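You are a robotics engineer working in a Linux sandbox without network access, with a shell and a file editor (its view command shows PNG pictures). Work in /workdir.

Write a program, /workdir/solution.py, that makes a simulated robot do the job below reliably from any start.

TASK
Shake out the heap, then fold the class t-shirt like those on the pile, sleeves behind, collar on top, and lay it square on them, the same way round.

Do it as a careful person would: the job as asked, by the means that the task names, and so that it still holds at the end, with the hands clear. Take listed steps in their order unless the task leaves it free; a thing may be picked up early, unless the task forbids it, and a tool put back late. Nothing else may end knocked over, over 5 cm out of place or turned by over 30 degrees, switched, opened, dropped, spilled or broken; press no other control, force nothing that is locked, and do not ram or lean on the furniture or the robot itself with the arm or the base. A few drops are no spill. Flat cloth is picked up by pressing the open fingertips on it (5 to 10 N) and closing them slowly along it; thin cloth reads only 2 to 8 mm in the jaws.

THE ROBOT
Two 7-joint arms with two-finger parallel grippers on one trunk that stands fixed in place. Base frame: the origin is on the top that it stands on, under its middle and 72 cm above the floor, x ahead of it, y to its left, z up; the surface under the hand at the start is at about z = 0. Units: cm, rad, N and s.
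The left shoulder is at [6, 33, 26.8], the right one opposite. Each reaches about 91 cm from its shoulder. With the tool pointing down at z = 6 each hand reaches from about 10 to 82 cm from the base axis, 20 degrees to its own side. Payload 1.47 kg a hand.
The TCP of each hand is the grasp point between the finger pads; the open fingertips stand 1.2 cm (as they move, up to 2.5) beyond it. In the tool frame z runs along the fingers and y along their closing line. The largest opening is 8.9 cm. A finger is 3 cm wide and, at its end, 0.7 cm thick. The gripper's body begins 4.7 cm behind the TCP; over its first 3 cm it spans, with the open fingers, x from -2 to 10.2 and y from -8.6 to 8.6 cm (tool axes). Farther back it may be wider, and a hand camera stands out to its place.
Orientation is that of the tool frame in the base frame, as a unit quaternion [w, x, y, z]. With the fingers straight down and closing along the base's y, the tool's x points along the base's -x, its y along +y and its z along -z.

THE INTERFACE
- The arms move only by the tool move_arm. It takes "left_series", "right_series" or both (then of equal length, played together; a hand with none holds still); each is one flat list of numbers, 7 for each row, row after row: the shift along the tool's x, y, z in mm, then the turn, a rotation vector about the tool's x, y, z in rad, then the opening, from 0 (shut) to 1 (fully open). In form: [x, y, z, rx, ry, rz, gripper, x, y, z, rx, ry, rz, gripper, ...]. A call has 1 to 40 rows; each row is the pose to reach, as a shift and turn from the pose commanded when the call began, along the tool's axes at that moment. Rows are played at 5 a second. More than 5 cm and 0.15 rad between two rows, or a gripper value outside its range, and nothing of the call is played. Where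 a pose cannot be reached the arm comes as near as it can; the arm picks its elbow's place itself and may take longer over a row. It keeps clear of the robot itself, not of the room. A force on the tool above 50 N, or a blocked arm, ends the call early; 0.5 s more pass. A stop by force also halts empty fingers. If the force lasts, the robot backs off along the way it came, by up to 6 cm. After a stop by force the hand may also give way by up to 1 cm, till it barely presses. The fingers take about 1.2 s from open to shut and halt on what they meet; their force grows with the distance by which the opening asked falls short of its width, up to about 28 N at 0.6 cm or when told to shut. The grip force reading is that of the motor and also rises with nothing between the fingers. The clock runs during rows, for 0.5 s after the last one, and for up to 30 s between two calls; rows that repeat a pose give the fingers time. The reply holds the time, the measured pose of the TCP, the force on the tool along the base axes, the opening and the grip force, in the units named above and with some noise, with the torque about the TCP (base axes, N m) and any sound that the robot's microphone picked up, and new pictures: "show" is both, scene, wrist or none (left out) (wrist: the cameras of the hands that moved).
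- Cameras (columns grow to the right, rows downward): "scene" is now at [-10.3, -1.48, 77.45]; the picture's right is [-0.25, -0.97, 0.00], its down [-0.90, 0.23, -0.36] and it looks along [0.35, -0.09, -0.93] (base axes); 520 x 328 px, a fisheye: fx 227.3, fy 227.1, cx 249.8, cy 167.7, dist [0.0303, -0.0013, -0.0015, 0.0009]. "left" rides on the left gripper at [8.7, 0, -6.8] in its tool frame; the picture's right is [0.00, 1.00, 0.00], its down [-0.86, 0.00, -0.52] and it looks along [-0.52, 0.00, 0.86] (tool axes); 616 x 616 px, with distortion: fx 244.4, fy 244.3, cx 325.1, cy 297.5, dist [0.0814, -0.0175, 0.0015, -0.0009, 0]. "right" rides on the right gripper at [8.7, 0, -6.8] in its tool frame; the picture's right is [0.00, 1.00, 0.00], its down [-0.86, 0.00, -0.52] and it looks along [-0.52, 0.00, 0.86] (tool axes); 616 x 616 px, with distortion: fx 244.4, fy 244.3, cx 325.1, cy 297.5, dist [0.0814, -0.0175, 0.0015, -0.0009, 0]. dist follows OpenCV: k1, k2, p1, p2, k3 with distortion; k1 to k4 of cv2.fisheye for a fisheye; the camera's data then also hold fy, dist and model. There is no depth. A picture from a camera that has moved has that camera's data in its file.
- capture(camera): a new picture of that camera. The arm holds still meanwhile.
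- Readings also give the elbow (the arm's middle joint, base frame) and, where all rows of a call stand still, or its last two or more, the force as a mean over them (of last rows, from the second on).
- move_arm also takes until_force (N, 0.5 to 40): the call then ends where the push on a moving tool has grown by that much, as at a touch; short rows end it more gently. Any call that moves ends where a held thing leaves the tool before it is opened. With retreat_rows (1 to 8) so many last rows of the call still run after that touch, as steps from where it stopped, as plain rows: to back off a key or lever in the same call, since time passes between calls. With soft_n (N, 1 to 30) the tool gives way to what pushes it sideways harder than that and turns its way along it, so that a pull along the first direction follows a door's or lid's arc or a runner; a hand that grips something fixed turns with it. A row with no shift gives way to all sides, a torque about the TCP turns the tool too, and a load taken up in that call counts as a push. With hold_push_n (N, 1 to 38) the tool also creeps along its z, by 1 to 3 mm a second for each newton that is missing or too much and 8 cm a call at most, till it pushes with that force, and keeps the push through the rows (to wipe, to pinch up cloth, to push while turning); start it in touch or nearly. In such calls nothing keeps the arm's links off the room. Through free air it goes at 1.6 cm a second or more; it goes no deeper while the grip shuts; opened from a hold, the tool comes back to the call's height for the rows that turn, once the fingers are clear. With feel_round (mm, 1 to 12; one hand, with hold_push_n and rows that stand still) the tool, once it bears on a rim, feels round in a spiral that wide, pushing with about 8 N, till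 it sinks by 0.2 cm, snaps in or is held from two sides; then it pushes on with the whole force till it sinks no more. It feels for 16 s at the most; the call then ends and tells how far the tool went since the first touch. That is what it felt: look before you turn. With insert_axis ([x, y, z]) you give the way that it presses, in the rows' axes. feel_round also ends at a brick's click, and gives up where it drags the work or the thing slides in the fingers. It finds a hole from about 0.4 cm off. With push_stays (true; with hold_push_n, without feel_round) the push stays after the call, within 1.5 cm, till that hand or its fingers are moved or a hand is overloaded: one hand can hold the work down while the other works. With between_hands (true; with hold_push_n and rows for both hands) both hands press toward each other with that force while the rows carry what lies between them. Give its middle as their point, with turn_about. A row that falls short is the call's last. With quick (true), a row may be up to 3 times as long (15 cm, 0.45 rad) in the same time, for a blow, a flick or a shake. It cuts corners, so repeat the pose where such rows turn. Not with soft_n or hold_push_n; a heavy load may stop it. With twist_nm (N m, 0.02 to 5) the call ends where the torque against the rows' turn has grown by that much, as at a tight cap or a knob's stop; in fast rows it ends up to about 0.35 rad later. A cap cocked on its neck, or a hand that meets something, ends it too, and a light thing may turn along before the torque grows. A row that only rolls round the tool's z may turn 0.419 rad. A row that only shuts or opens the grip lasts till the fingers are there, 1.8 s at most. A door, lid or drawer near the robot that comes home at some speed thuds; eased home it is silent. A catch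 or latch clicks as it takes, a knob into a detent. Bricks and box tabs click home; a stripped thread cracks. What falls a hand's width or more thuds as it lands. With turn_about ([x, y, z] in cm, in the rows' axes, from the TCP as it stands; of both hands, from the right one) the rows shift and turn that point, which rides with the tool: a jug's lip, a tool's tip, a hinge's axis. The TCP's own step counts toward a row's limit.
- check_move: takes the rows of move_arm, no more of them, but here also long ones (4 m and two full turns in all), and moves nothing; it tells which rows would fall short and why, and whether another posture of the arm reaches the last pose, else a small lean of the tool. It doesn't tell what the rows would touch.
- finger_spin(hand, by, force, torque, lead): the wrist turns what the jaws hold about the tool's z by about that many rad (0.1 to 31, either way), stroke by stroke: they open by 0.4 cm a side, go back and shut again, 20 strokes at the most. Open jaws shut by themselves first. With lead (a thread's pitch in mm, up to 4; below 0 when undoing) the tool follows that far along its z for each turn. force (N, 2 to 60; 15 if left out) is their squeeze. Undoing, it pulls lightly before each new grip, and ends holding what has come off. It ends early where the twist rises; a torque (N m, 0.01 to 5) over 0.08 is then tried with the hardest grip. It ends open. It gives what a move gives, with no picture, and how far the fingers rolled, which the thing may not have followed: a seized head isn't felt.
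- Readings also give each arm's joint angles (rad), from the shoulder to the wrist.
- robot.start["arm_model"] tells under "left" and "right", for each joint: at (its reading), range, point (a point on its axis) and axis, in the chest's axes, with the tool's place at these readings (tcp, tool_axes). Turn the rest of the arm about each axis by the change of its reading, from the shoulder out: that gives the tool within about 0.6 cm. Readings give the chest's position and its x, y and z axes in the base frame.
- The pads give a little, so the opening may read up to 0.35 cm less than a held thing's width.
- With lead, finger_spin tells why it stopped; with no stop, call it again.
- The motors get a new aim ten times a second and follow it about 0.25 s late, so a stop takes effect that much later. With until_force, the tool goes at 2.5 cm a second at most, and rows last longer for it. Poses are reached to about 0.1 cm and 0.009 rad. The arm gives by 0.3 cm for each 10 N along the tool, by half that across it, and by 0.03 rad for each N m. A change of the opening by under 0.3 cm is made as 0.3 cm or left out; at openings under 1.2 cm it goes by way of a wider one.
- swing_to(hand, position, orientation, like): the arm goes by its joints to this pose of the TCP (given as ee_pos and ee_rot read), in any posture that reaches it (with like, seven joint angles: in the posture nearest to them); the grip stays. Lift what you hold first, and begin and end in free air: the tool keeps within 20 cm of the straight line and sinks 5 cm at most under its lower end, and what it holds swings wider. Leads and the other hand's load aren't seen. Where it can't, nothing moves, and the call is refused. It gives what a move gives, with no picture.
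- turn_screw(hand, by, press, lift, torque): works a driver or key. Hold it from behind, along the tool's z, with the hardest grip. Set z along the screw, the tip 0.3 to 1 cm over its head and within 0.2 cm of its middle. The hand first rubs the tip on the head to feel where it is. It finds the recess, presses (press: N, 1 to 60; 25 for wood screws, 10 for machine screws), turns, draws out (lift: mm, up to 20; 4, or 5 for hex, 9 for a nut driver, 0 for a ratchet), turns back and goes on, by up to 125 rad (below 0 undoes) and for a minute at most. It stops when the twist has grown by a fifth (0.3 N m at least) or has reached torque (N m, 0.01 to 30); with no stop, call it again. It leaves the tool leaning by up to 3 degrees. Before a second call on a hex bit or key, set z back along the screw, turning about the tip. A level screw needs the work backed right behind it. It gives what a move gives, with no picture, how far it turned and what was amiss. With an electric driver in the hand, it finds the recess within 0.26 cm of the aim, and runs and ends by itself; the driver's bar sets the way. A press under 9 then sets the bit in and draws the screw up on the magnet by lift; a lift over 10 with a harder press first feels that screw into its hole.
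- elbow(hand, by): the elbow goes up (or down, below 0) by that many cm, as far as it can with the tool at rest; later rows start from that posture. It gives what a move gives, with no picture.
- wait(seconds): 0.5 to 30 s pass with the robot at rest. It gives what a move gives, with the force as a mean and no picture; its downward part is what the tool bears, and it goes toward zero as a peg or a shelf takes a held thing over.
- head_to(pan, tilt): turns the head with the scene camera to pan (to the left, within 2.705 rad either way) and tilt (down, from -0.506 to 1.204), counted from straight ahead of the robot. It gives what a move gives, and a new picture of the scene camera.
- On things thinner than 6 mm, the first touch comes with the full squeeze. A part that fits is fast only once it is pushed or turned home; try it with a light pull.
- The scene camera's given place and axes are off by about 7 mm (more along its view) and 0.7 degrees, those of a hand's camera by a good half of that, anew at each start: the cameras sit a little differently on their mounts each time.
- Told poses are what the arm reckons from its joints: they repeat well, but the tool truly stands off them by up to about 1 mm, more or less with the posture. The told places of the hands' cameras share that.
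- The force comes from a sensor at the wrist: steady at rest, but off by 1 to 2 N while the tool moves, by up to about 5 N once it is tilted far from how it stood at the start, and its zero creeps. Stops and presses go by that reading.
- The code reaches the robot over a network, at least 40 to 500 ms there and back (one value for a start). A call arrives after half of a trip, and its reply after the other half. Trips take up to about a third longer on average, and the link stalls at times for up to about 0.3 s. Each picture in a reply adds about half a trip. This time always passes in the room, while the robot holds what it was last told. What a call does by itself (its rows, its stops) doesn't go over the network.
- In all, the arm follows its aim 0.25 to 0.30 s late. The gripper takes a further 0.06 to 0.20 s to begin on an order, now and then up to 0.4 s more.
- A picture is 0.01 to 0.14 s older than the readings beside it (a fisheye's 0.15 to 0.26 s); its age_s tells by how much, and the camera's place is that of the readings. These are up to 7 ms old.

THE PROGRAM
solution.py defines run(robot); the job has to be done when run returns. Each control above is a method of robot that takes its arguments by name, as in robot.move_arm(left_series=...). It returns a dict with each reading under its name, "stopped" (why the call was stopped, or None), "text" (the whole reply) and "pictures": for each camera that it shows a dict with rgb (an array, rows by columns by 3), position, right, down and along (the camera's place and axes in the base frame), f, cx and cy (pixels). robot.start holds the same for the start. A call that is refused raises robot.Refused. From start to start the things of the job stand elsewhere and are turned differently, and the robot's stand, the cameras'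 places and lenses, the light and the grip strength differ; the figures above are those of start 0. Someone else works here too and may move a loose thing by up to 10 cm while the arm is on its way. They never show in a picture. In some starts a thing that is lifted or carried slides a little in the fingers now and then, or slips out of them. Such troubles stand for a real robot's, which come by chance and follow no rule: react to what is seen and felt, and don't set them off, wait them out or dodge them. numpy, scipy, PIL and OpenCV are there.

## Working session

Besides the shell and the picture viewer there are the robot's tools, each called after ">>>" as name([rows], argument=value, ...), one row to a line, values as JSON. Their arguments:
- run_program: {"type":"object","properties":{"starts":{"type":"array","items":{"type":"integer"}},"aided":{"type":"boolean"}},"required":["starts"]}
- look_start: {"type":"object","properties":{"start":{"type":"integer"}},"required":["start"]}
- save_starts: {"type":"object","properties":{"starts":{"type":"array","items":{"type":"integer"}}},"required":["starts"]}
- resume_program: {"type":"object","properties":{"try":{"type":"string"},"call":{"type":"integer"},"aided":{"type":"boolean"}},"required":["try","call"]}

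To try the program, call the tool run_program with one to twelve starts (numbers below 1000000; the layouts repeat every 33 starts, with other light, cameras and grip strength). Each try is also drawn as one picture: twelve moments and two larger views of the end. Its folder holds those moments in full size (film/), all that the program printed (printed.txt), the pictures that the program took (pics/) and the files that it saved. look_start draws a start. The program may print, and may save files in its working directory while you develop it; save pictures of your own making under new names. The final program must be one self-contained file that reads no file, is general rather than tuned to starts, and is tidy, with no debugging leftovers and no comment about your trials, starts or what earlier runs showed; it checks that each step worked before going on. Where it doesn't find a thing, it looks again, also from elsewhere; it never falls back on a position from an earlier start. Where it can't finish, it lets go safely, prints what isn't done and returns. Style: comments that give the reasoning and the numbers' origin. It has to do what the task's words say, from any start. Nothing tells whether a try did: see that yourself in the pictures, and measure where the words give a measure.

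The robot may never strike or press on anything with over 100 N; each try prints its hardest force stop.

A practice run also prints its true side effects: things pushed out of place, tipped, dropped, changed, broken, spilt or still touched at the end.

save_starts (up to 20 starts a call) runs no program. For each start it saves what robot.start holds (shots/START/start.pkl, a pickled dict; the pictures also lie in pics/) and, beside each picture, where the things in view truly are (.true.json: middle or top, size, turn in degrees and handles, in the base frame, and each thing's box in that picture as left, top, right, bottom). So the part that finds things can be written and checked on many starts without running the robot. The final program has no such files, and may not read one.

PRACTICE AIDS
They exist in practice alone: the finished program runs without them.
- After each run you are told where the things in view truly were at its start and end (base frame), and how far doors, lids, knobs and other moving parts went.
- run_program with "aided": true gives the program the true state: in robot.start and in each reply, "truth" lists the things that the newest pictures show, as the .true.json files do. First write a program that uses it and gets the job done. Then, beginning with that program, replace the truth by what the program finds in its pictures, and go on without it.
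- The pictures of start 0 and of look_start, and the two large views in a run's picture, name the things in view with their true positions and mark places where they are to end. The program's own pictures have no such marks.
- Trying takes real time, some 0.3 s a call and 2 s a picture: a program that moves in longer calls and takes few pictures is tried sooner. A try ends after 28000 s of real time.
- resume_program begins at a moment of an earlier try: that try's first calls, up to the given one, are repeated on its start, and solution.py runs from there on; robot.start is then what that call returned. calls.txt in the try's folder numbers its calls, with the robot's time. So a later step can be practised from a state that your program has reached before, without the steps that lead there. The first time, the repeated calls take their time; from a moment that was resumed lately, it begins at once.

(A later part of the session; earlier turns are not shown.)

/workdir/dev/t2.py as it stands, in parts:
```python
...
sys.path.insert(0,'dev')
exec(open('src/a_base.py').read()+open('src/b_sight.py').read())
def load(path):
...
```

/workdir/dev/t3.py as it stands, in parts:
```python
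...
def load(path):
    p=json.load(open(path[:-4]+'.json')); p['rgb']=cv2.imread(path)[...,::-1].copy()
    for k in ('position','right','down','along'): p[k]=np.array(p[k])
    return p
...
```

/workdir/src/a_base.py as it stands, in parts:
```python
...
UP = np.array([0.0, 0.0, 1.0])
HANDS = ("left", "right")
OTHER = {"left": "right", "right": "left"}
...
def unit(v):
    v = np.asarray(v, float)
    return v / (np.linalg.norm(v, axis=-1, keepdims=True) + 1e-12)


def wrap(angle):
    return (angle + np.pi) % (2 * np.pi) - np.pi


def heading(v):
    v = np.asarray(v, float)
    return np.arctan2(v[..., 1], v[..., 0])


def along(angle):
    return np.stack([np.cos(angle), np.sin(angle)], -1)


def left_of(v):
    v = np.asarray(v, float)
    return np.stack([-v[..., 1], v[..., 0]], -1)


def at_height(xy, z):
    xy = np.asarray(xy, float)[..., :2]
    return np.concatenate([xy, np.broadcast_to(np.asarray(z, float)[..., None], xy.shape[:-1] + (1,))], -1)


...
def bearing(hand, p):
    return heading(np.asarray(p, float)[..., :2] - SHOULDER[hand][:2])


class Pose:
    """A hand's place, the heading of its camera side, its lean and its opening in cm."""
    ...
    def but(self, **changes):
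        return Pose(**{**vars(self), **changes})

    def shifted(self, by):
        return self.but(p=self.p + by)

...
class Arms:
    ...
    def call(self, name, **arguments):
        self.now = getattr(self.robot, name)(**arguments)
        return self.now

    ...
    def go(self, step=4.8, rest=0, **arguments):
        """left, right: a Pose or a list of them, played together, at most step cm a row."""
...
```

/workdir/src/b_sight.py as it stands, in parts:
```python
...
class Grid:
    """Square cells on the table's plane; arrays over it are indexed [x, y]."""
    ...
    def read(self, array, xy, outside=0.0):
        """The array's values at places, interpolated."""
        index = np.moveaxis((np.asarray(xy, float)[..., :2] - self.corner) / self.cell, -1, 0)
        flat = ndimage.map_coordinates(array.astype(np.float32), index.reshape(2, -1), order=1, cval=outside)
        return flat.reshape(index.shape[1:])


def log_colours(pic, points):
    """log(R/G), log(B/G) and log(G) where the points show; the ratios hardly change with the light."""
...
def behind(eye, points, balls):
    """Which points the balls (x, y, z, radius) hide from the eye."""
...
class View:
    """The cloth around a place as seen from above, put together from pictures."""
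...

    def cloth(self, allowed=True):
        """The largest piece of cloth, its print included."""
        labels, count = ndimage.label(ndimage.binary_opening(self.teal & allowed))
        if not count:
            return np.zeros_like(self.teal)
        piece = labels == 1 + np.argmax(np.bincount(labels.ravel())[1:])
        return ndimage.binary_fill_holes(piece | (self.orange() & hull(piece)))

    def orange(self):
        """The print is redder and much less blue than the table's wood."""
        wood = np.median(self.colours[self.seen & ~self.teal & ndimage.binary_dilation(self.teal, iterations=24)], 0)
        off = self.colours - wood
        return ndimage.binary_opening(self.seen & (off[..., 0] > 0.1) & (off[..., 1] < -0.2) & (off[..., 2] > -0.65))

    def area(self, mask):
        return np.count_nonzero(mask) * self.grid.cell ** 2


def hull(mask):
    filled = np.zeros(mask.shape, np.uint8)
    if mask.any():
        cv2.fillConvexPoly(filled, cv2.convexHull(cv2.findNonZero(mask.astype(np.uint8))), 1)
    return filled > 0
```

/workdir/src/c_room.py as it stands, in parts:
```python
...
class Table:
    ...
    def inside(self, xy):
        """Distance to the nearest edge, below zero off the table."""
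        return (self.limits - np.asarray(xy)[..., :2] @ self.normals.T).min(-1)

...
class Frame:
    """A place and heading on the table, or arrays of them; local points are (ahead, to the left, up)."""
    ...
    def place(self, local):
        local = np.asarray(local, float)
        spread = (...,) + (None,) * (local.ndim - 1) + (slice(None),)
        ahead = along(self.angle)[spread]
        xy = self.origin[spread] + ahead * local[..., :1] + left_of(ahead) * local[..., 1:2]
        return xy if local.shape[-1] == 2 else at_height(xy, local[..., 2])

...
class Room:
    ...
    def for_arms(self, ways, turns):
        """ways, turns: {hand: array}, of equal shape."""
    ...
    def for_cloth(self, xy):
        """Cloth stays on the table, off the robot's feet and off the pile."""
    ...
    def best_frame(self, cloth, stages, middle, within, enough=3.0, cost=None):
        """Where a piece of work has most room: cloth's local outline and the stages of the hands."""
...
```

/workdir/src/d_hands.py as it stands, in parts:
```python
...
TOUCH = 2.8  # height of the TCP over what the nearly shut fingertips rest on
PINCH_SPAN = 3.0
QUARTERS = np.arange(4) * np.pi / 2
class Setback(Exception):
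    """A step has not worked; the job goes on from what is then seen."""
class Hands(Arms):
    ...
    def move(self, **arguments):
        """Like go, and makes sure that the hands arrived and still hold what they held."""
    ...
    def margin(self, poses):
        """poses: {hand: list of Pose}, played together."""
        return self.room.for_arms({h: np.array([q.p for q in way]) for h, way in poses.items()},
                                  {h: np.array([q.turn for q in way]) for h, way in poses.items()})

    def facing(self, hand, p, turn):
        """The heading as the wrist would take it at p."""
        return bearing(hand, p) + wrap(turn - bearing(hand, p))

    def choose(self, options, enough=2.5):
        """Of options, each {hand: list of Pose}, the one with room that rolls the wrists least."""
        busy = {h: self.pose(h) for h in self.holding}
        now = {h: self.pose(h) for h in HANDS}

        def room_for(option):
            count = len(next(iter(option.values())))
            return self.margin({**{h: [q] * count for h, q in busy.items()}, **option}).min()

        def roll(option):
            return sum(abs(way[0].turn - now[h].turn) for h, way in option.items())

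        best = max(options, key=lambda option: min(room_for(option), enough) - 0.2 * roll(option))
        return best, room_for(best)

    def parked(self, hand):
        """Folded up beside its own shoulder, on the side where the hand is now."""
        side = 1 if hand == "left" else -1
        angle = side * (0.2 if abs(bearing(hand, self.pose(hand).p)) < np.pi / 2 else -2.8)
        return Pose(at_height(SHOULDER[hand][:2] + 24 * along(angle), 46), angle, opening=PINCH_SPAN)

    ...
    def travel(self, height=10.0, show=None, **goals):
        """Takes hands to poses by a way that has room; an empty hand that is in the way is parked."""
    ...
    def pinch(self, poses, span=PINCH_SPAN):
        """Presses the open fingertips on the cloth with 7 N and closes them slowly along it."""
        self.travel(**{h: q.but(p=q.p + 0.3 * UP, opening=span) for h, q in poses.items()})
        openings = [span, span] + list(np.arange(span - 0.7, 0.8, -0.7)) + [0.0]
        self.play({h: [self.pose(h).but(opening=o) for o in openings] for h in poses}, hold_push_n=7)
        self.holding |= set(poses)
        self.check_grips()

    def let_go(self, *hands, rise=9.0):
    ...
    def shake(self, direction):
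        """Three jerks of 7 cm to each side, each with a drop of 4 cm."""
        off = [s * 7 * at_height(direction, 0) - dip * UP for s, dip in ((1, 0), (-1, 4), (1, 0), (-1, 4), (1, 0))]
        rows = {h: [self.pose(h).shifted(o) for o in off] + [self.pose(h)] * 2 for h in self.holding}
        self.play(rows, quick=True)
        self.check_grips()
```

```bash
cd /workdir; python3 - <<'E'
import re
s=open('src/b_sight.py').read()
old=s[s.index('    def cloth(self'):s.index('    def orange')]
new='''    def pieces(self, allowed=True):
        """The pieces of cloth larger than a palm, their prints included."""
        labels, _ = ndimage.label(ndimage.binary_opening(self.teal & allowed))
        large = [k for k, cells in enumerate(np.bincount(labels.ravel())) if k and cells * self.grid.cell ** 2 > 60]
        return [ndimage.binary_fill_holes((labels == k) | (self.orange() & hull(labels == k))) for k in large]

'''
s=s.replace(old,new)
s+='''

def corner(points, outward):
    """The cloth's last point in a direction, and the way out through it."""
    depth = points @ unit(outward)
    tip = points[depth > depth.max() - 0.4].mean(0)
    return tip, unit(tip - points[np.linalg.norm(points - tip, axis=1) < 4].mean(0))


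def farthest(points, place):
    return corner(points, points[np.argmax(np.linalg.norm(points - place[:2], axis=1))] - place[:2])


def box(points):
    """Middle, heading of the long side, length and width of the least rectangle round points."""
    middle, sides, degrees = cv2.minAreaRect(points.astype(np.float32))
    return np.array(middle), np.radians(degrees + 90 * (sides[1] > sides[0])), max(sides), min(sides)
'''
open('src/b_sight.py','w').write(s)
s=open('src/d_hands.py').read()
old=s[s.index('    def choose(self'):s.index('    def parked')]
new='''    def choose(self, options, costs=None, enough=2.5):
        """Of options, each {hand: list of Pose}, the one with room that rolls the wrists least, and its room."""
        now = {h: self.pose(h) for h in HANDS}
        rooms, rolls = [], []
        for option in options:
            count = len(next(iter(option.values())))
            rooms.append(self.margin({**{h: [now[h]] * count for h in self.holding}, **option}).min())
            rolls.append(sum(abs(way[0].turn - now[h].turn) for h, way in option.items()))
        best = np.argmax(np.minimum(rooms, enough) - 0.2 * np.array(rolls) - np.array(costs or 0))
        return options[best], rooms[best]

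'''
s=s.replace(old,new)
open('src/d_hands.py','w').write(s)
E
cat > src/e_eyes.py <<'E'


# ---------------------------------------------------------------- looking about

class Pile:
    """The top of the pile; its frame lies in the middle and heads toward the collar."""

    def __init__(self, frame, length, width, height):
        self.frame, self.length, self.width, self.height = frame, length, width, height

    def balls(self):
        spots = [(a * (self.length / 2 - 3), b * (self.width / 2 - 3), self.height / 2)
                 for a in np.linspace(-1, 1, 4) for b in np.linspace(-1, 1, 4)]
        return np.c_[self.frame.place(spots), np.full(len(spots), self.height / 2 + 2.5)]


class Eyes(Hands):
    def __init__(self, robot):
        super().__init__(robot)
        self.pile = None

    def in_the_way(self, *hands):
        """The mast below the head, the arms' pedestals and these arms, with 1.5 cm for the model's error."""
        arms = [self.balls(h)[0 if h in hands else -3:] + [0, 0, 0, 1.5] for h in HANDS]
        return np.concatenate(arms + [MAST_BALLS[MAST_BALLS[:, 2] < 58]])

    def look_round(self):
        """Three pictures with the head bent down as far as it goes cover the whole table."""
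        pans = (2.2, 0.0, -2.2) if self.now["head pan, tilt"][0] > 0 else (-2.2, 0.0, 2.2)
        pictures = {pan: self.call("head_to", pan=pan, tilt=1.2)["pictures"]["scene"] for pan in pans}
        return [(pictures[pan], self.in_the_way(*HANDS)) for pan in (0.0, -2.2, 2.2)]

    def cloth_on_table(self, sights):
        """The points of every piece of cloth that the head's pictures show on the table."""
        view = View(sights, (0, 0), height=3.0, half=84.0, cell=0.5)
        return [view.grid.xy[piece] for piece in view.pieces(self.room.table.inside(view.grid.xy) > -4)]

    def park(self, *hands):
        if hands:
            self.travel(**{h: self.parked(h) for h in hands})

    def viewpoint(self, points, hands, level=0.0):
        """The hand, and its pose, whose camera shows most of points; and the share that it shows."""
        points, middle, best = at_height(points, level), points.mean(0), (-np.inf, None, None, 0.0)
        shifts = np.r_[[[0, 0]], 7 * along(QUARTERS), 14 * along(QUARTERS + np.pi / 4), 21 * along(QUARTERS)]
        places = np.array([[*(middle + shift - 3 * along(turn)), z + level, turn]
                           for shift in shifts for z in (26, 36) for turn in np.arange(8) * np.pi / 4])
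        eyes = places[:, :3] + at_height(8.7 * along(places[:, 3]), 6.8)
        rays = points - eyes[:, None]
        ahead = np.sum(rays[..., :2] * along(places[:, 3])[:, None], -1) / -rays[..., 2]
        aside = np.sum(rays[..., :2] * left_of(along(places[:, 3]))[:, None], -1) / -rays[..., 2]
        in_field = (ahead < 0.34) & (ahead > -0.66) & (np.abs(aside) < 0.9)  # tangents of the field above the fingers
        slant = np.hypot(ahead, aside).mean(1)
        blocks = self.in_the_way(*self.holding)
        for hand in hands:
            now = self.pose(hand)
            ways, turns = {hand: places[:, :3]}, {hand: self.facing(hand, places[:, :3], places[:, 3])}
            for other in self.holding - {hand}:
                pose = self.pose(other)
                ways[other], turns[other] = np.tile(pose.p, (len(places), 1)), np.full(len(places), pose.turn)
            cost = (0.15 * slant + 0.002 * places[:, 2] + 0.01 * np.abs(turns[hand] - now.turn)
                    + 0.0005 * np.linalg.norm(places[:, :3] - now.p, axis=1))
            usable = np.flatnonzero(self.room.for_arms(ways, turns) > 1.5)
            for k in usable[np.argsort(cost[usable] - in_field[usable].mean(1))][:25]:
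                share = np.mean(in_field[k] & ~behind(eyes[k], points, blocks))
                if share - cost[k] > best[0]:
                    best = (share - cost[k], hand, Pose(places[k, :3], turns[hand][k], opening=PINCH_SPAN), share)
        return best[1:]

    def photograph(self, hand, pose):
        goals = {h: self.parked(h) for h in set(HANDS) - self.holding}
        self.travel(**{**goals, hand: pose})
        return self.picture(hand)

    def look(self, expected, level=0.5, whole=True):
        """The shirt from above, near the expected points, as a View with its mask and points."""
        sights, wanted, middle = [], expected, expected.mean(0)
        for _ in range(3):
            hand, pose, share = self.viewpoint(wanted, [h for h in HANDS if h not in self.holding])
            if share < 0.3 and (sights or not hand):
                break
            pic = self.photograph(hand, pose)
            sights.append((pic, np.concatenate([self.in_the_way(OTHER[hand]), self.pile.balls()])))
            view = View(sights, middle, level, half=40.0)
            pieces = view.pieces(self.room.table.inside(view.grid.xy) > -8)
            if not pieces:
                raise Setback("the shirt is not where it was expected")
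            nearness = np.exp(-np.sum((view.grid.xy - middle) ** 2, -1) / 400)
            view.mask = max(pieces, key=lambda piece: nearness[piece].sum())
            view.points = view.grid.xy[view.mask]
            # Where the cloth runs out of the picture, another one is taken.
            beyond = (ndimage.distance_transform_edt(~view.mask) < 3) & ~view.seen
            if not whole or view.area(beyond) < 2:
                break
            wanted = view.grid.xy[(ndimage.distance_transform_edt(~beyond) < 16) & ~view.seen][::40]
        if not sights:
            raise Setback("no hand can be brought over the shirt")
        return view

    def measure_pile(self, points):
        """Two pictures a hand's width apart: the top lies at the height where they agree."""
        for _ in range(3):
            middle = points.mean(0)
            ring = middle + 14 * along(np.arange(12) * np.pi / 6)
            hand, pose, _ = self.viewpoint(ring, HANDS, level=3.0)
            if not hand:
                return None
            first = self.photograph(hand, pose)
            steps = [pose.shifted(at_height(9 * along(a), 0)) for a in pose.turn + QUARTERS[1::2]]
            second = self.photograph(hand, self.choose([{hand: [step]} for step in steps])[0][hand][0])
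            spots = Grid(middle, 7.0, 0.2).xy

            def agreement(z):
                a, b = (log_colours(pic, at_height(spots, z))[0].reshape(-1, 3) for pic in (first, second))
                return np.corrcoef((a - a.mean(0)).ravel(), (b - b.mean(0)).ravel())[0, 1]

            height = max(np.arange(1, 16, 0.1), key=agreement)
            view = View([(first, ())], middle, height)
            pieces = view.pieces()
            if not pieces:
                return None
            mask = min(pieces, key=lambda piece: np.linalg.norm(view.grid.xy[piece].mean(0) - middle))
            points = view.grid.xy[mask]
            centre, angle, length, width = box(points)
            picture = view.orange() & mask
            if np.linalg.norm(centre - middle) < 5 and view.seen[ndimage.binary_dilation(mask, iterations=2)].all():
                if view.area(hull(mask)) < 0.88 * length * width or view.area(picture) < 8:
                    return None
                # The print is on the chest, so it lies toward the fold and away from the collar.
                if (view.grid.xy[picture].mean(0) - centre) @ along(angle) > 0:
                    angle += np.pi
                return Pile(Frame(centre, wrap(angle)), length, width, height)
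        return None
E
cat > src/f_open.py <<'E'


# ---------------------------------------------------------------- opening the shirt out

# Ways as (ahead, height) in a frame: what hangs is laid down behind hands that sink as fast as they advance.
DRAW = np.array([(-2.0, 50.0), (30.0, 15.0)])  # 50 cm: from a sleeve's tip to the far corner of the hem
SPREAD = np.array([(-2.0, 39.0), (25.0, 8.0)])  # 36 cm: from the sleeves' tips down to the hem
SPAN, HEM = 41.0, 27.0  # between pinches at the sleeves' tips, and at the hem's corners
INSET = 1.6  # a pinch lies this far inside the cloth's edge
SIDES = {"left": 1, "right": -1}


def patch(back, front, half):
    """Points over a rectangle in a frame."""
    return np.array([(a, b) for a in np.linspace(back, front, 7) for b in np.linspace(-half, half, 7)])


def beside(way, aside):
    return np.array([(ahead, aside, z) for ahead, z in way])


def pair(way, half, side, turns):
    """A stage of both hands abreast, the left one on the given side; turns count from facing each other."""
    return [{h: (beside(way, s * side * half), turn - s * side * np.pi / 2) for (h, s), turn in zip(SIDES.items(), both)}
            for both in turns]


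IN_OR_OUT = [(a, b) for a in (0, np.pi) for b in (0, np.pi)]
ANY_WAY = [(a, b) for a in QUARTERS for b in QUARTERS]


class Opener(Eyes):
    def find_zone(self):
        """The middle of the widest free part of the table that both hands can work on."""
        grid = Grid((0, 0), 70, 2.0)
        free = self.room.for_cloth(grid.xy) > 0
        for hand in HANDS:
            p = at_height(grid.xy, 10)
            turn = bearing(hand, p)
            free &= self.room.for_arms({hand: p}, {hand: turn}) > -5
        return grid.xy[np.unravel_index(np.argmax(ndimage.distance_transform_edt(free)), free.shape)]

    def plan_opening(self):
        self.zone = self.find_zone()
        plans = []
        for side in (1, -1):
            stages = [pair(SPREAD, SPAN / 2, side, [(0, 0), (np.pi / 2, -np.pi / 2), (-np.pi / 2, np.pi / 2)]),
                      pair([(0, TOUCH)], HEM / 2, side, IN_OR_OUT)]
            cloth = np.r_[patch(-3, 14, 15), patch(14, 28, 22)]
            plans.append((*self.room.best_frame(cloth, stages, self.zone, 20, enough=4.0), side))
        frame, _, side = max(plans, key=lambda plan: plan[1])
        self.spreading = frame, side
        self.drawing = {}
        for hand, s in SIDES.items():
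            # Best drawn toward the side where the hand will be when the shirt is spread.
            toward = frame.angle + s * side * np.pi / 2
            stages = [[{hand: (beside(DRAW, 0), turn)} for turn in QUARTERS],
                      [{hand: (beside(DRAW[[1, 1]], 0), turn), OTHER[hand]: (beside([(-6, TOUCH), (1, TOUCH)], 0), other)}
                       for turn in QUARTERS[::2] for other in QUARTERS[1::2]]]
            self.drawing[hand] = self.room.best_frame(patch(-9, 32, 8), stages, self.zone, 20, enough=4.0,
                                                      cost=lambda frames: np.abs(wrap(frames.angle - toward)))[0]

    def grips(self, hand, tip, outward, inset=INSET):
        """Poses that pinch a corner, each with a cost: the jaws take it best closing along the way out."""
        p = at_height(tip - inset * outward, TOUCH)
        turns = heading(outward) + np.arange(8) * np.pi / 4
        return [(Pose(p, self.facing(hand, p, turn)), 1.2 * np.cos(turn - heading(outward)) ** 2) for turn in turns]

    def take_corner(self, corners, inset=INSET, span=PINCH_SPAN):
        """Pinches one of the corners, the first if there is room, with a free hand; returns that hand."""
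        options, costs = [], []
        for hand in set(HANDS) - self.holding:
            for rank, (tip, outward) in enumerate(corners):
                for pose, cost in self.grips(hand, tip, outward, inset):
                    options.append({hand: [pose]})
                    costs.append(cost + 0.5 * rank)
        option, room = self.choose(options, costs)
        if room < -1:
            raise Setback("no hand has room at the shirt's corner")
        ((hand, (pose,)),) = option.items()
        self.pinch({hand: pose}, span)
        return hand

    def take_corners(self, first, second):
        """Pinches two corners at once; False where there is no room for that."""
        options, costs = [], []
        for one, other in ((first, second), (second, first)):
            for left, left_cost in self.grips("left", *one):
                for right, right_cost in self.grips("right", *other):
                    options.append({"left": [left], "right": [right]})
                    costs.append(left_cost + right_cost)
        option, room = self.choose(options, costs)
        if room > 0:
            self.pinch({h: way[0] for h, way in option.items()})
        return room > 0

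    def draw_out(self, hand):
        """Shakes the hanging shirt and lays it out lengthwise; what hung lowest is a true corner."""
        frame = self.drawing[hand]
        way = frame.place(beside(np.linspace(*DRAW, 4), 0))
        turns = [self.facing(hand, way.mean(0), frame.angle + turn) for turn in np.arange(8) * np.pi / 4]
        # With its camera away from the far end, the hand leaves most room for the other one.
        costs = [0.5 * (1 - np.cos(turn - frame.angle)) for turn in turns]
        poses = self.choose([{hand: [Pose(p, turn) for p in way]} for turn in turns], costs)[0][hand]
        self.travel(height=DRAW[0, 1] + 6, **{hand: poses[0].shifted(2 * UP), OTHER[hand]: self.parked(OTHER[hand])})
        self.shake(along(frame.angle))
        self.move(**{hand: poses})
        view = self.look(frame.place(patch(-12, 10, 9)), whole=False)
        return farthest(view.points[frame.local(view.points)[:, 0] < 15], way[-1])

    @staticmethod
    def swing(start, goal):
        """Poses of two hands with cloth between them: they rise first, and their distance changes evenly."""
        spans = [(poses["left"].p - poses["right"].p)[:2] for poses in (start, goal)]
        ways = {h: [] for h in HANDS}
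        for risen, t in ((0.5, 0), (0.8, 0.25), (1, 0.5), (1, 0.75), (1, 1)):
            angle = heading(spans[0]) + t * wrap(heading(spans[1]) - heading(spans[0]))
            half = np.interp(t, [0, 1], np.linalg.norm(spans, axis=1)) / 2
            poses = {h: start[h].toward(goal[h], t) for h in HANDS}
            middle = (poses["left"].p + poses["right"].p)[:2] / 2
            for h, s in SIDES.items():
                z = start[h].toward(goal[h], risen).p[2]
                ways[h].append(poses[h].but(p=at_height(middle + s * half * along(angle), z)))
        return ways

    def abreast(self, frame, side, half, ahead, z, turns):
        return {h: Pose(frame.place([ahead, s * side * half, z]), turns[h]) for h, s in SIDES.items()}

    def spread(self):
        """Stretches the shirt between the hands, shakes it and lays it down; returns where they let go."""
        frame, side = self.spreading
        now = {h: self.pose(h) for h in HANDS}
        apart = min(np.linalg.norm((now["left"].p - now["right"].p)[:2]), SPAN - 7)
        options = []
        for both in ANY_WAY:
            turns = {h: self.facing(h, frame.place([12, s * side * SPAN / 2]), frame.angle + turn)
                     for (h, s), turn in zip(SIDES.items(), both)}
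            ways = self.swing(now, self.abreast(frame, side, apart / 2, SPREAD[0, 0] + 4, SPREAD[0, 1] + 4, turns))
            for ahead, z in SPREAD:
                for h, pose in self.abreast(frame, side, SPAN / 2, ahead, z, turns).items():
                    ways[h].append(pose)
            options.append(ways)
        costs = [0.3 * sum(abs(ways[h][-1].turn - now[h].turn) for h in HANDS) for ways in options]
        ways, room = self.choose(options, costs)
        if room < -2:
            raise Setback("there is no room to lift the shirt with both hands")
        turns = {h: ways[h][-1].turn for h in HANDS}
        self.move(**{h: ways[h][:-2] for h in HANDS})
        # A pull of 4 N tells that the cloth is taut, and is well below what tears it out of a pinch.
        self.move(**self.abreast(frame, side, SPAN / 2, SPREAD[0, 0] + 4, SPREAD[0, 1] + 4, turns), until_force=4)
        half = np.linalg.norm(self.pose("left").p - self.pose("right").p) / 2 - 1.5 * bool(self.now["stopped"])
        self.move(**self.abreast(frame, side, half, SPREAD[0, 0] + 4, SPREAD[0, 1] + 4, turns))
        self.shake(along(frame.angle))
        lay = [self.abreast(frame, side, half, ahead, z, turns) for ahead, z in SPREAD]
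        self.move(**{h: [poses[h] for poses in lay] for h in HANDS})
        self.let_go(*HANDS)
        return [lay[-1][h].p[:2] for h in HANDS]

    @staticmethod
    def find_hem(points, frame):
        """The two corners of a straight edge of the hem's length at the frame's near end, or None."""
        corners = [corner(points, along(frame.angle + s * 0.75 * np.pi))[0] for s in (1, -1)]
        edge = Frame(np.mean(corners, 0), heading(corners[0] - corners[1]) - np.pi / 2)
        local, length = edge.local(points), np.linalg.norm(corners[0] - corners[1])
        if not HEM - 4 < length < HEM + 6 or abs(wrap(edge.angle - frame.angle)) > 0.5:
            return None
        outline = [local[np.abs(local[:, 1] - b) < 1, 0].min(initial=9) for b in np.linspace(-0.42, 0.42, 9) * length]
        body = local[(local[:, 0] > 3) & (local[:, 0] < 10), 1]
        if np.abs(outline).max() > 3 or len(body) == 0 or np.ptp(body) > length + 7:
            return None
        return edge, length

    def open_out(self, points):
        """From any heap to a shirt whose hem lies straight; returns the view of it and the hem."""
        view = self.look(points, level=2.0)
        middle, angle, _, _ = box(view.points)
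        ends = [corner(view.points, along(angle + turn)) for turn in QUARTERS[[0, 2, 1, 3]]]
        hand = self.take_corner(ends, inset=2.5, span=4.0)
        self.take_corner([self.draw_out(hand)])
        frame, _ = self.spreading
        for _ in range(3):
            held = self.spread()
            view = self.look(frame.place(patch(-5, 28, 21)))
            hem = self.find_hem(view.points, frame)
            if hem:
                return view, hem
            # Held by a sleeve and the far corner of the hem, the shirt trails its other sleeve,
            # which lies nearer to the hem's corner: so the far end and that tip are the two sleeves.
            tip = corner(view.points, -along(frame.angle))
            end = max(held, key=lambda place: np.linalg.norm(place - tip[0]))
            near = view.points[np.linalg.norm(view.points - end, axis=1) < 10]
            if not len(near) or not self.take_corners(tip, farthest(near, view.points.mean(0))):
                self.take_corner([self.draw_out(self.take_corner([tip]))])
        raise Setback("the hem does not come out straight")
E
python3 - <<'E'
import pickle
d=pickle.load(open('/workdir/shots/1/start.pkl','rb')); print([k for k in d]); print(d['head pan, tilt'] if 'head pan, tilt' in d else None)
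E
tail -5 runs/008_start1/calls.txt | cut -c1-300
```

```text
['stopped', 'text', 't', 'left_ee_pos', 'left_ee_rot', 'left_wrist_force', 'left_wrist_torque', 'left_grip_width', 'left_grasp_force', 'left_joint angles', 'left_elbow', 'right_ee_pos', 'right_ee_rot', 'right_wrist_force', 'right_wrist_torque', 'right_grip_width', 'right_grasp_force', 'right_joint angles', 'right_elbow', 'chest position', 'chest axes', 'head pan, tilt', 'pictures', 'arm_model']
[0.412, 1.201]
5 12.4 s elbow
6 13.2 s elbow
7 14.3 s head_to
8 18.3 s head_to
9 20.9 s head_to
```

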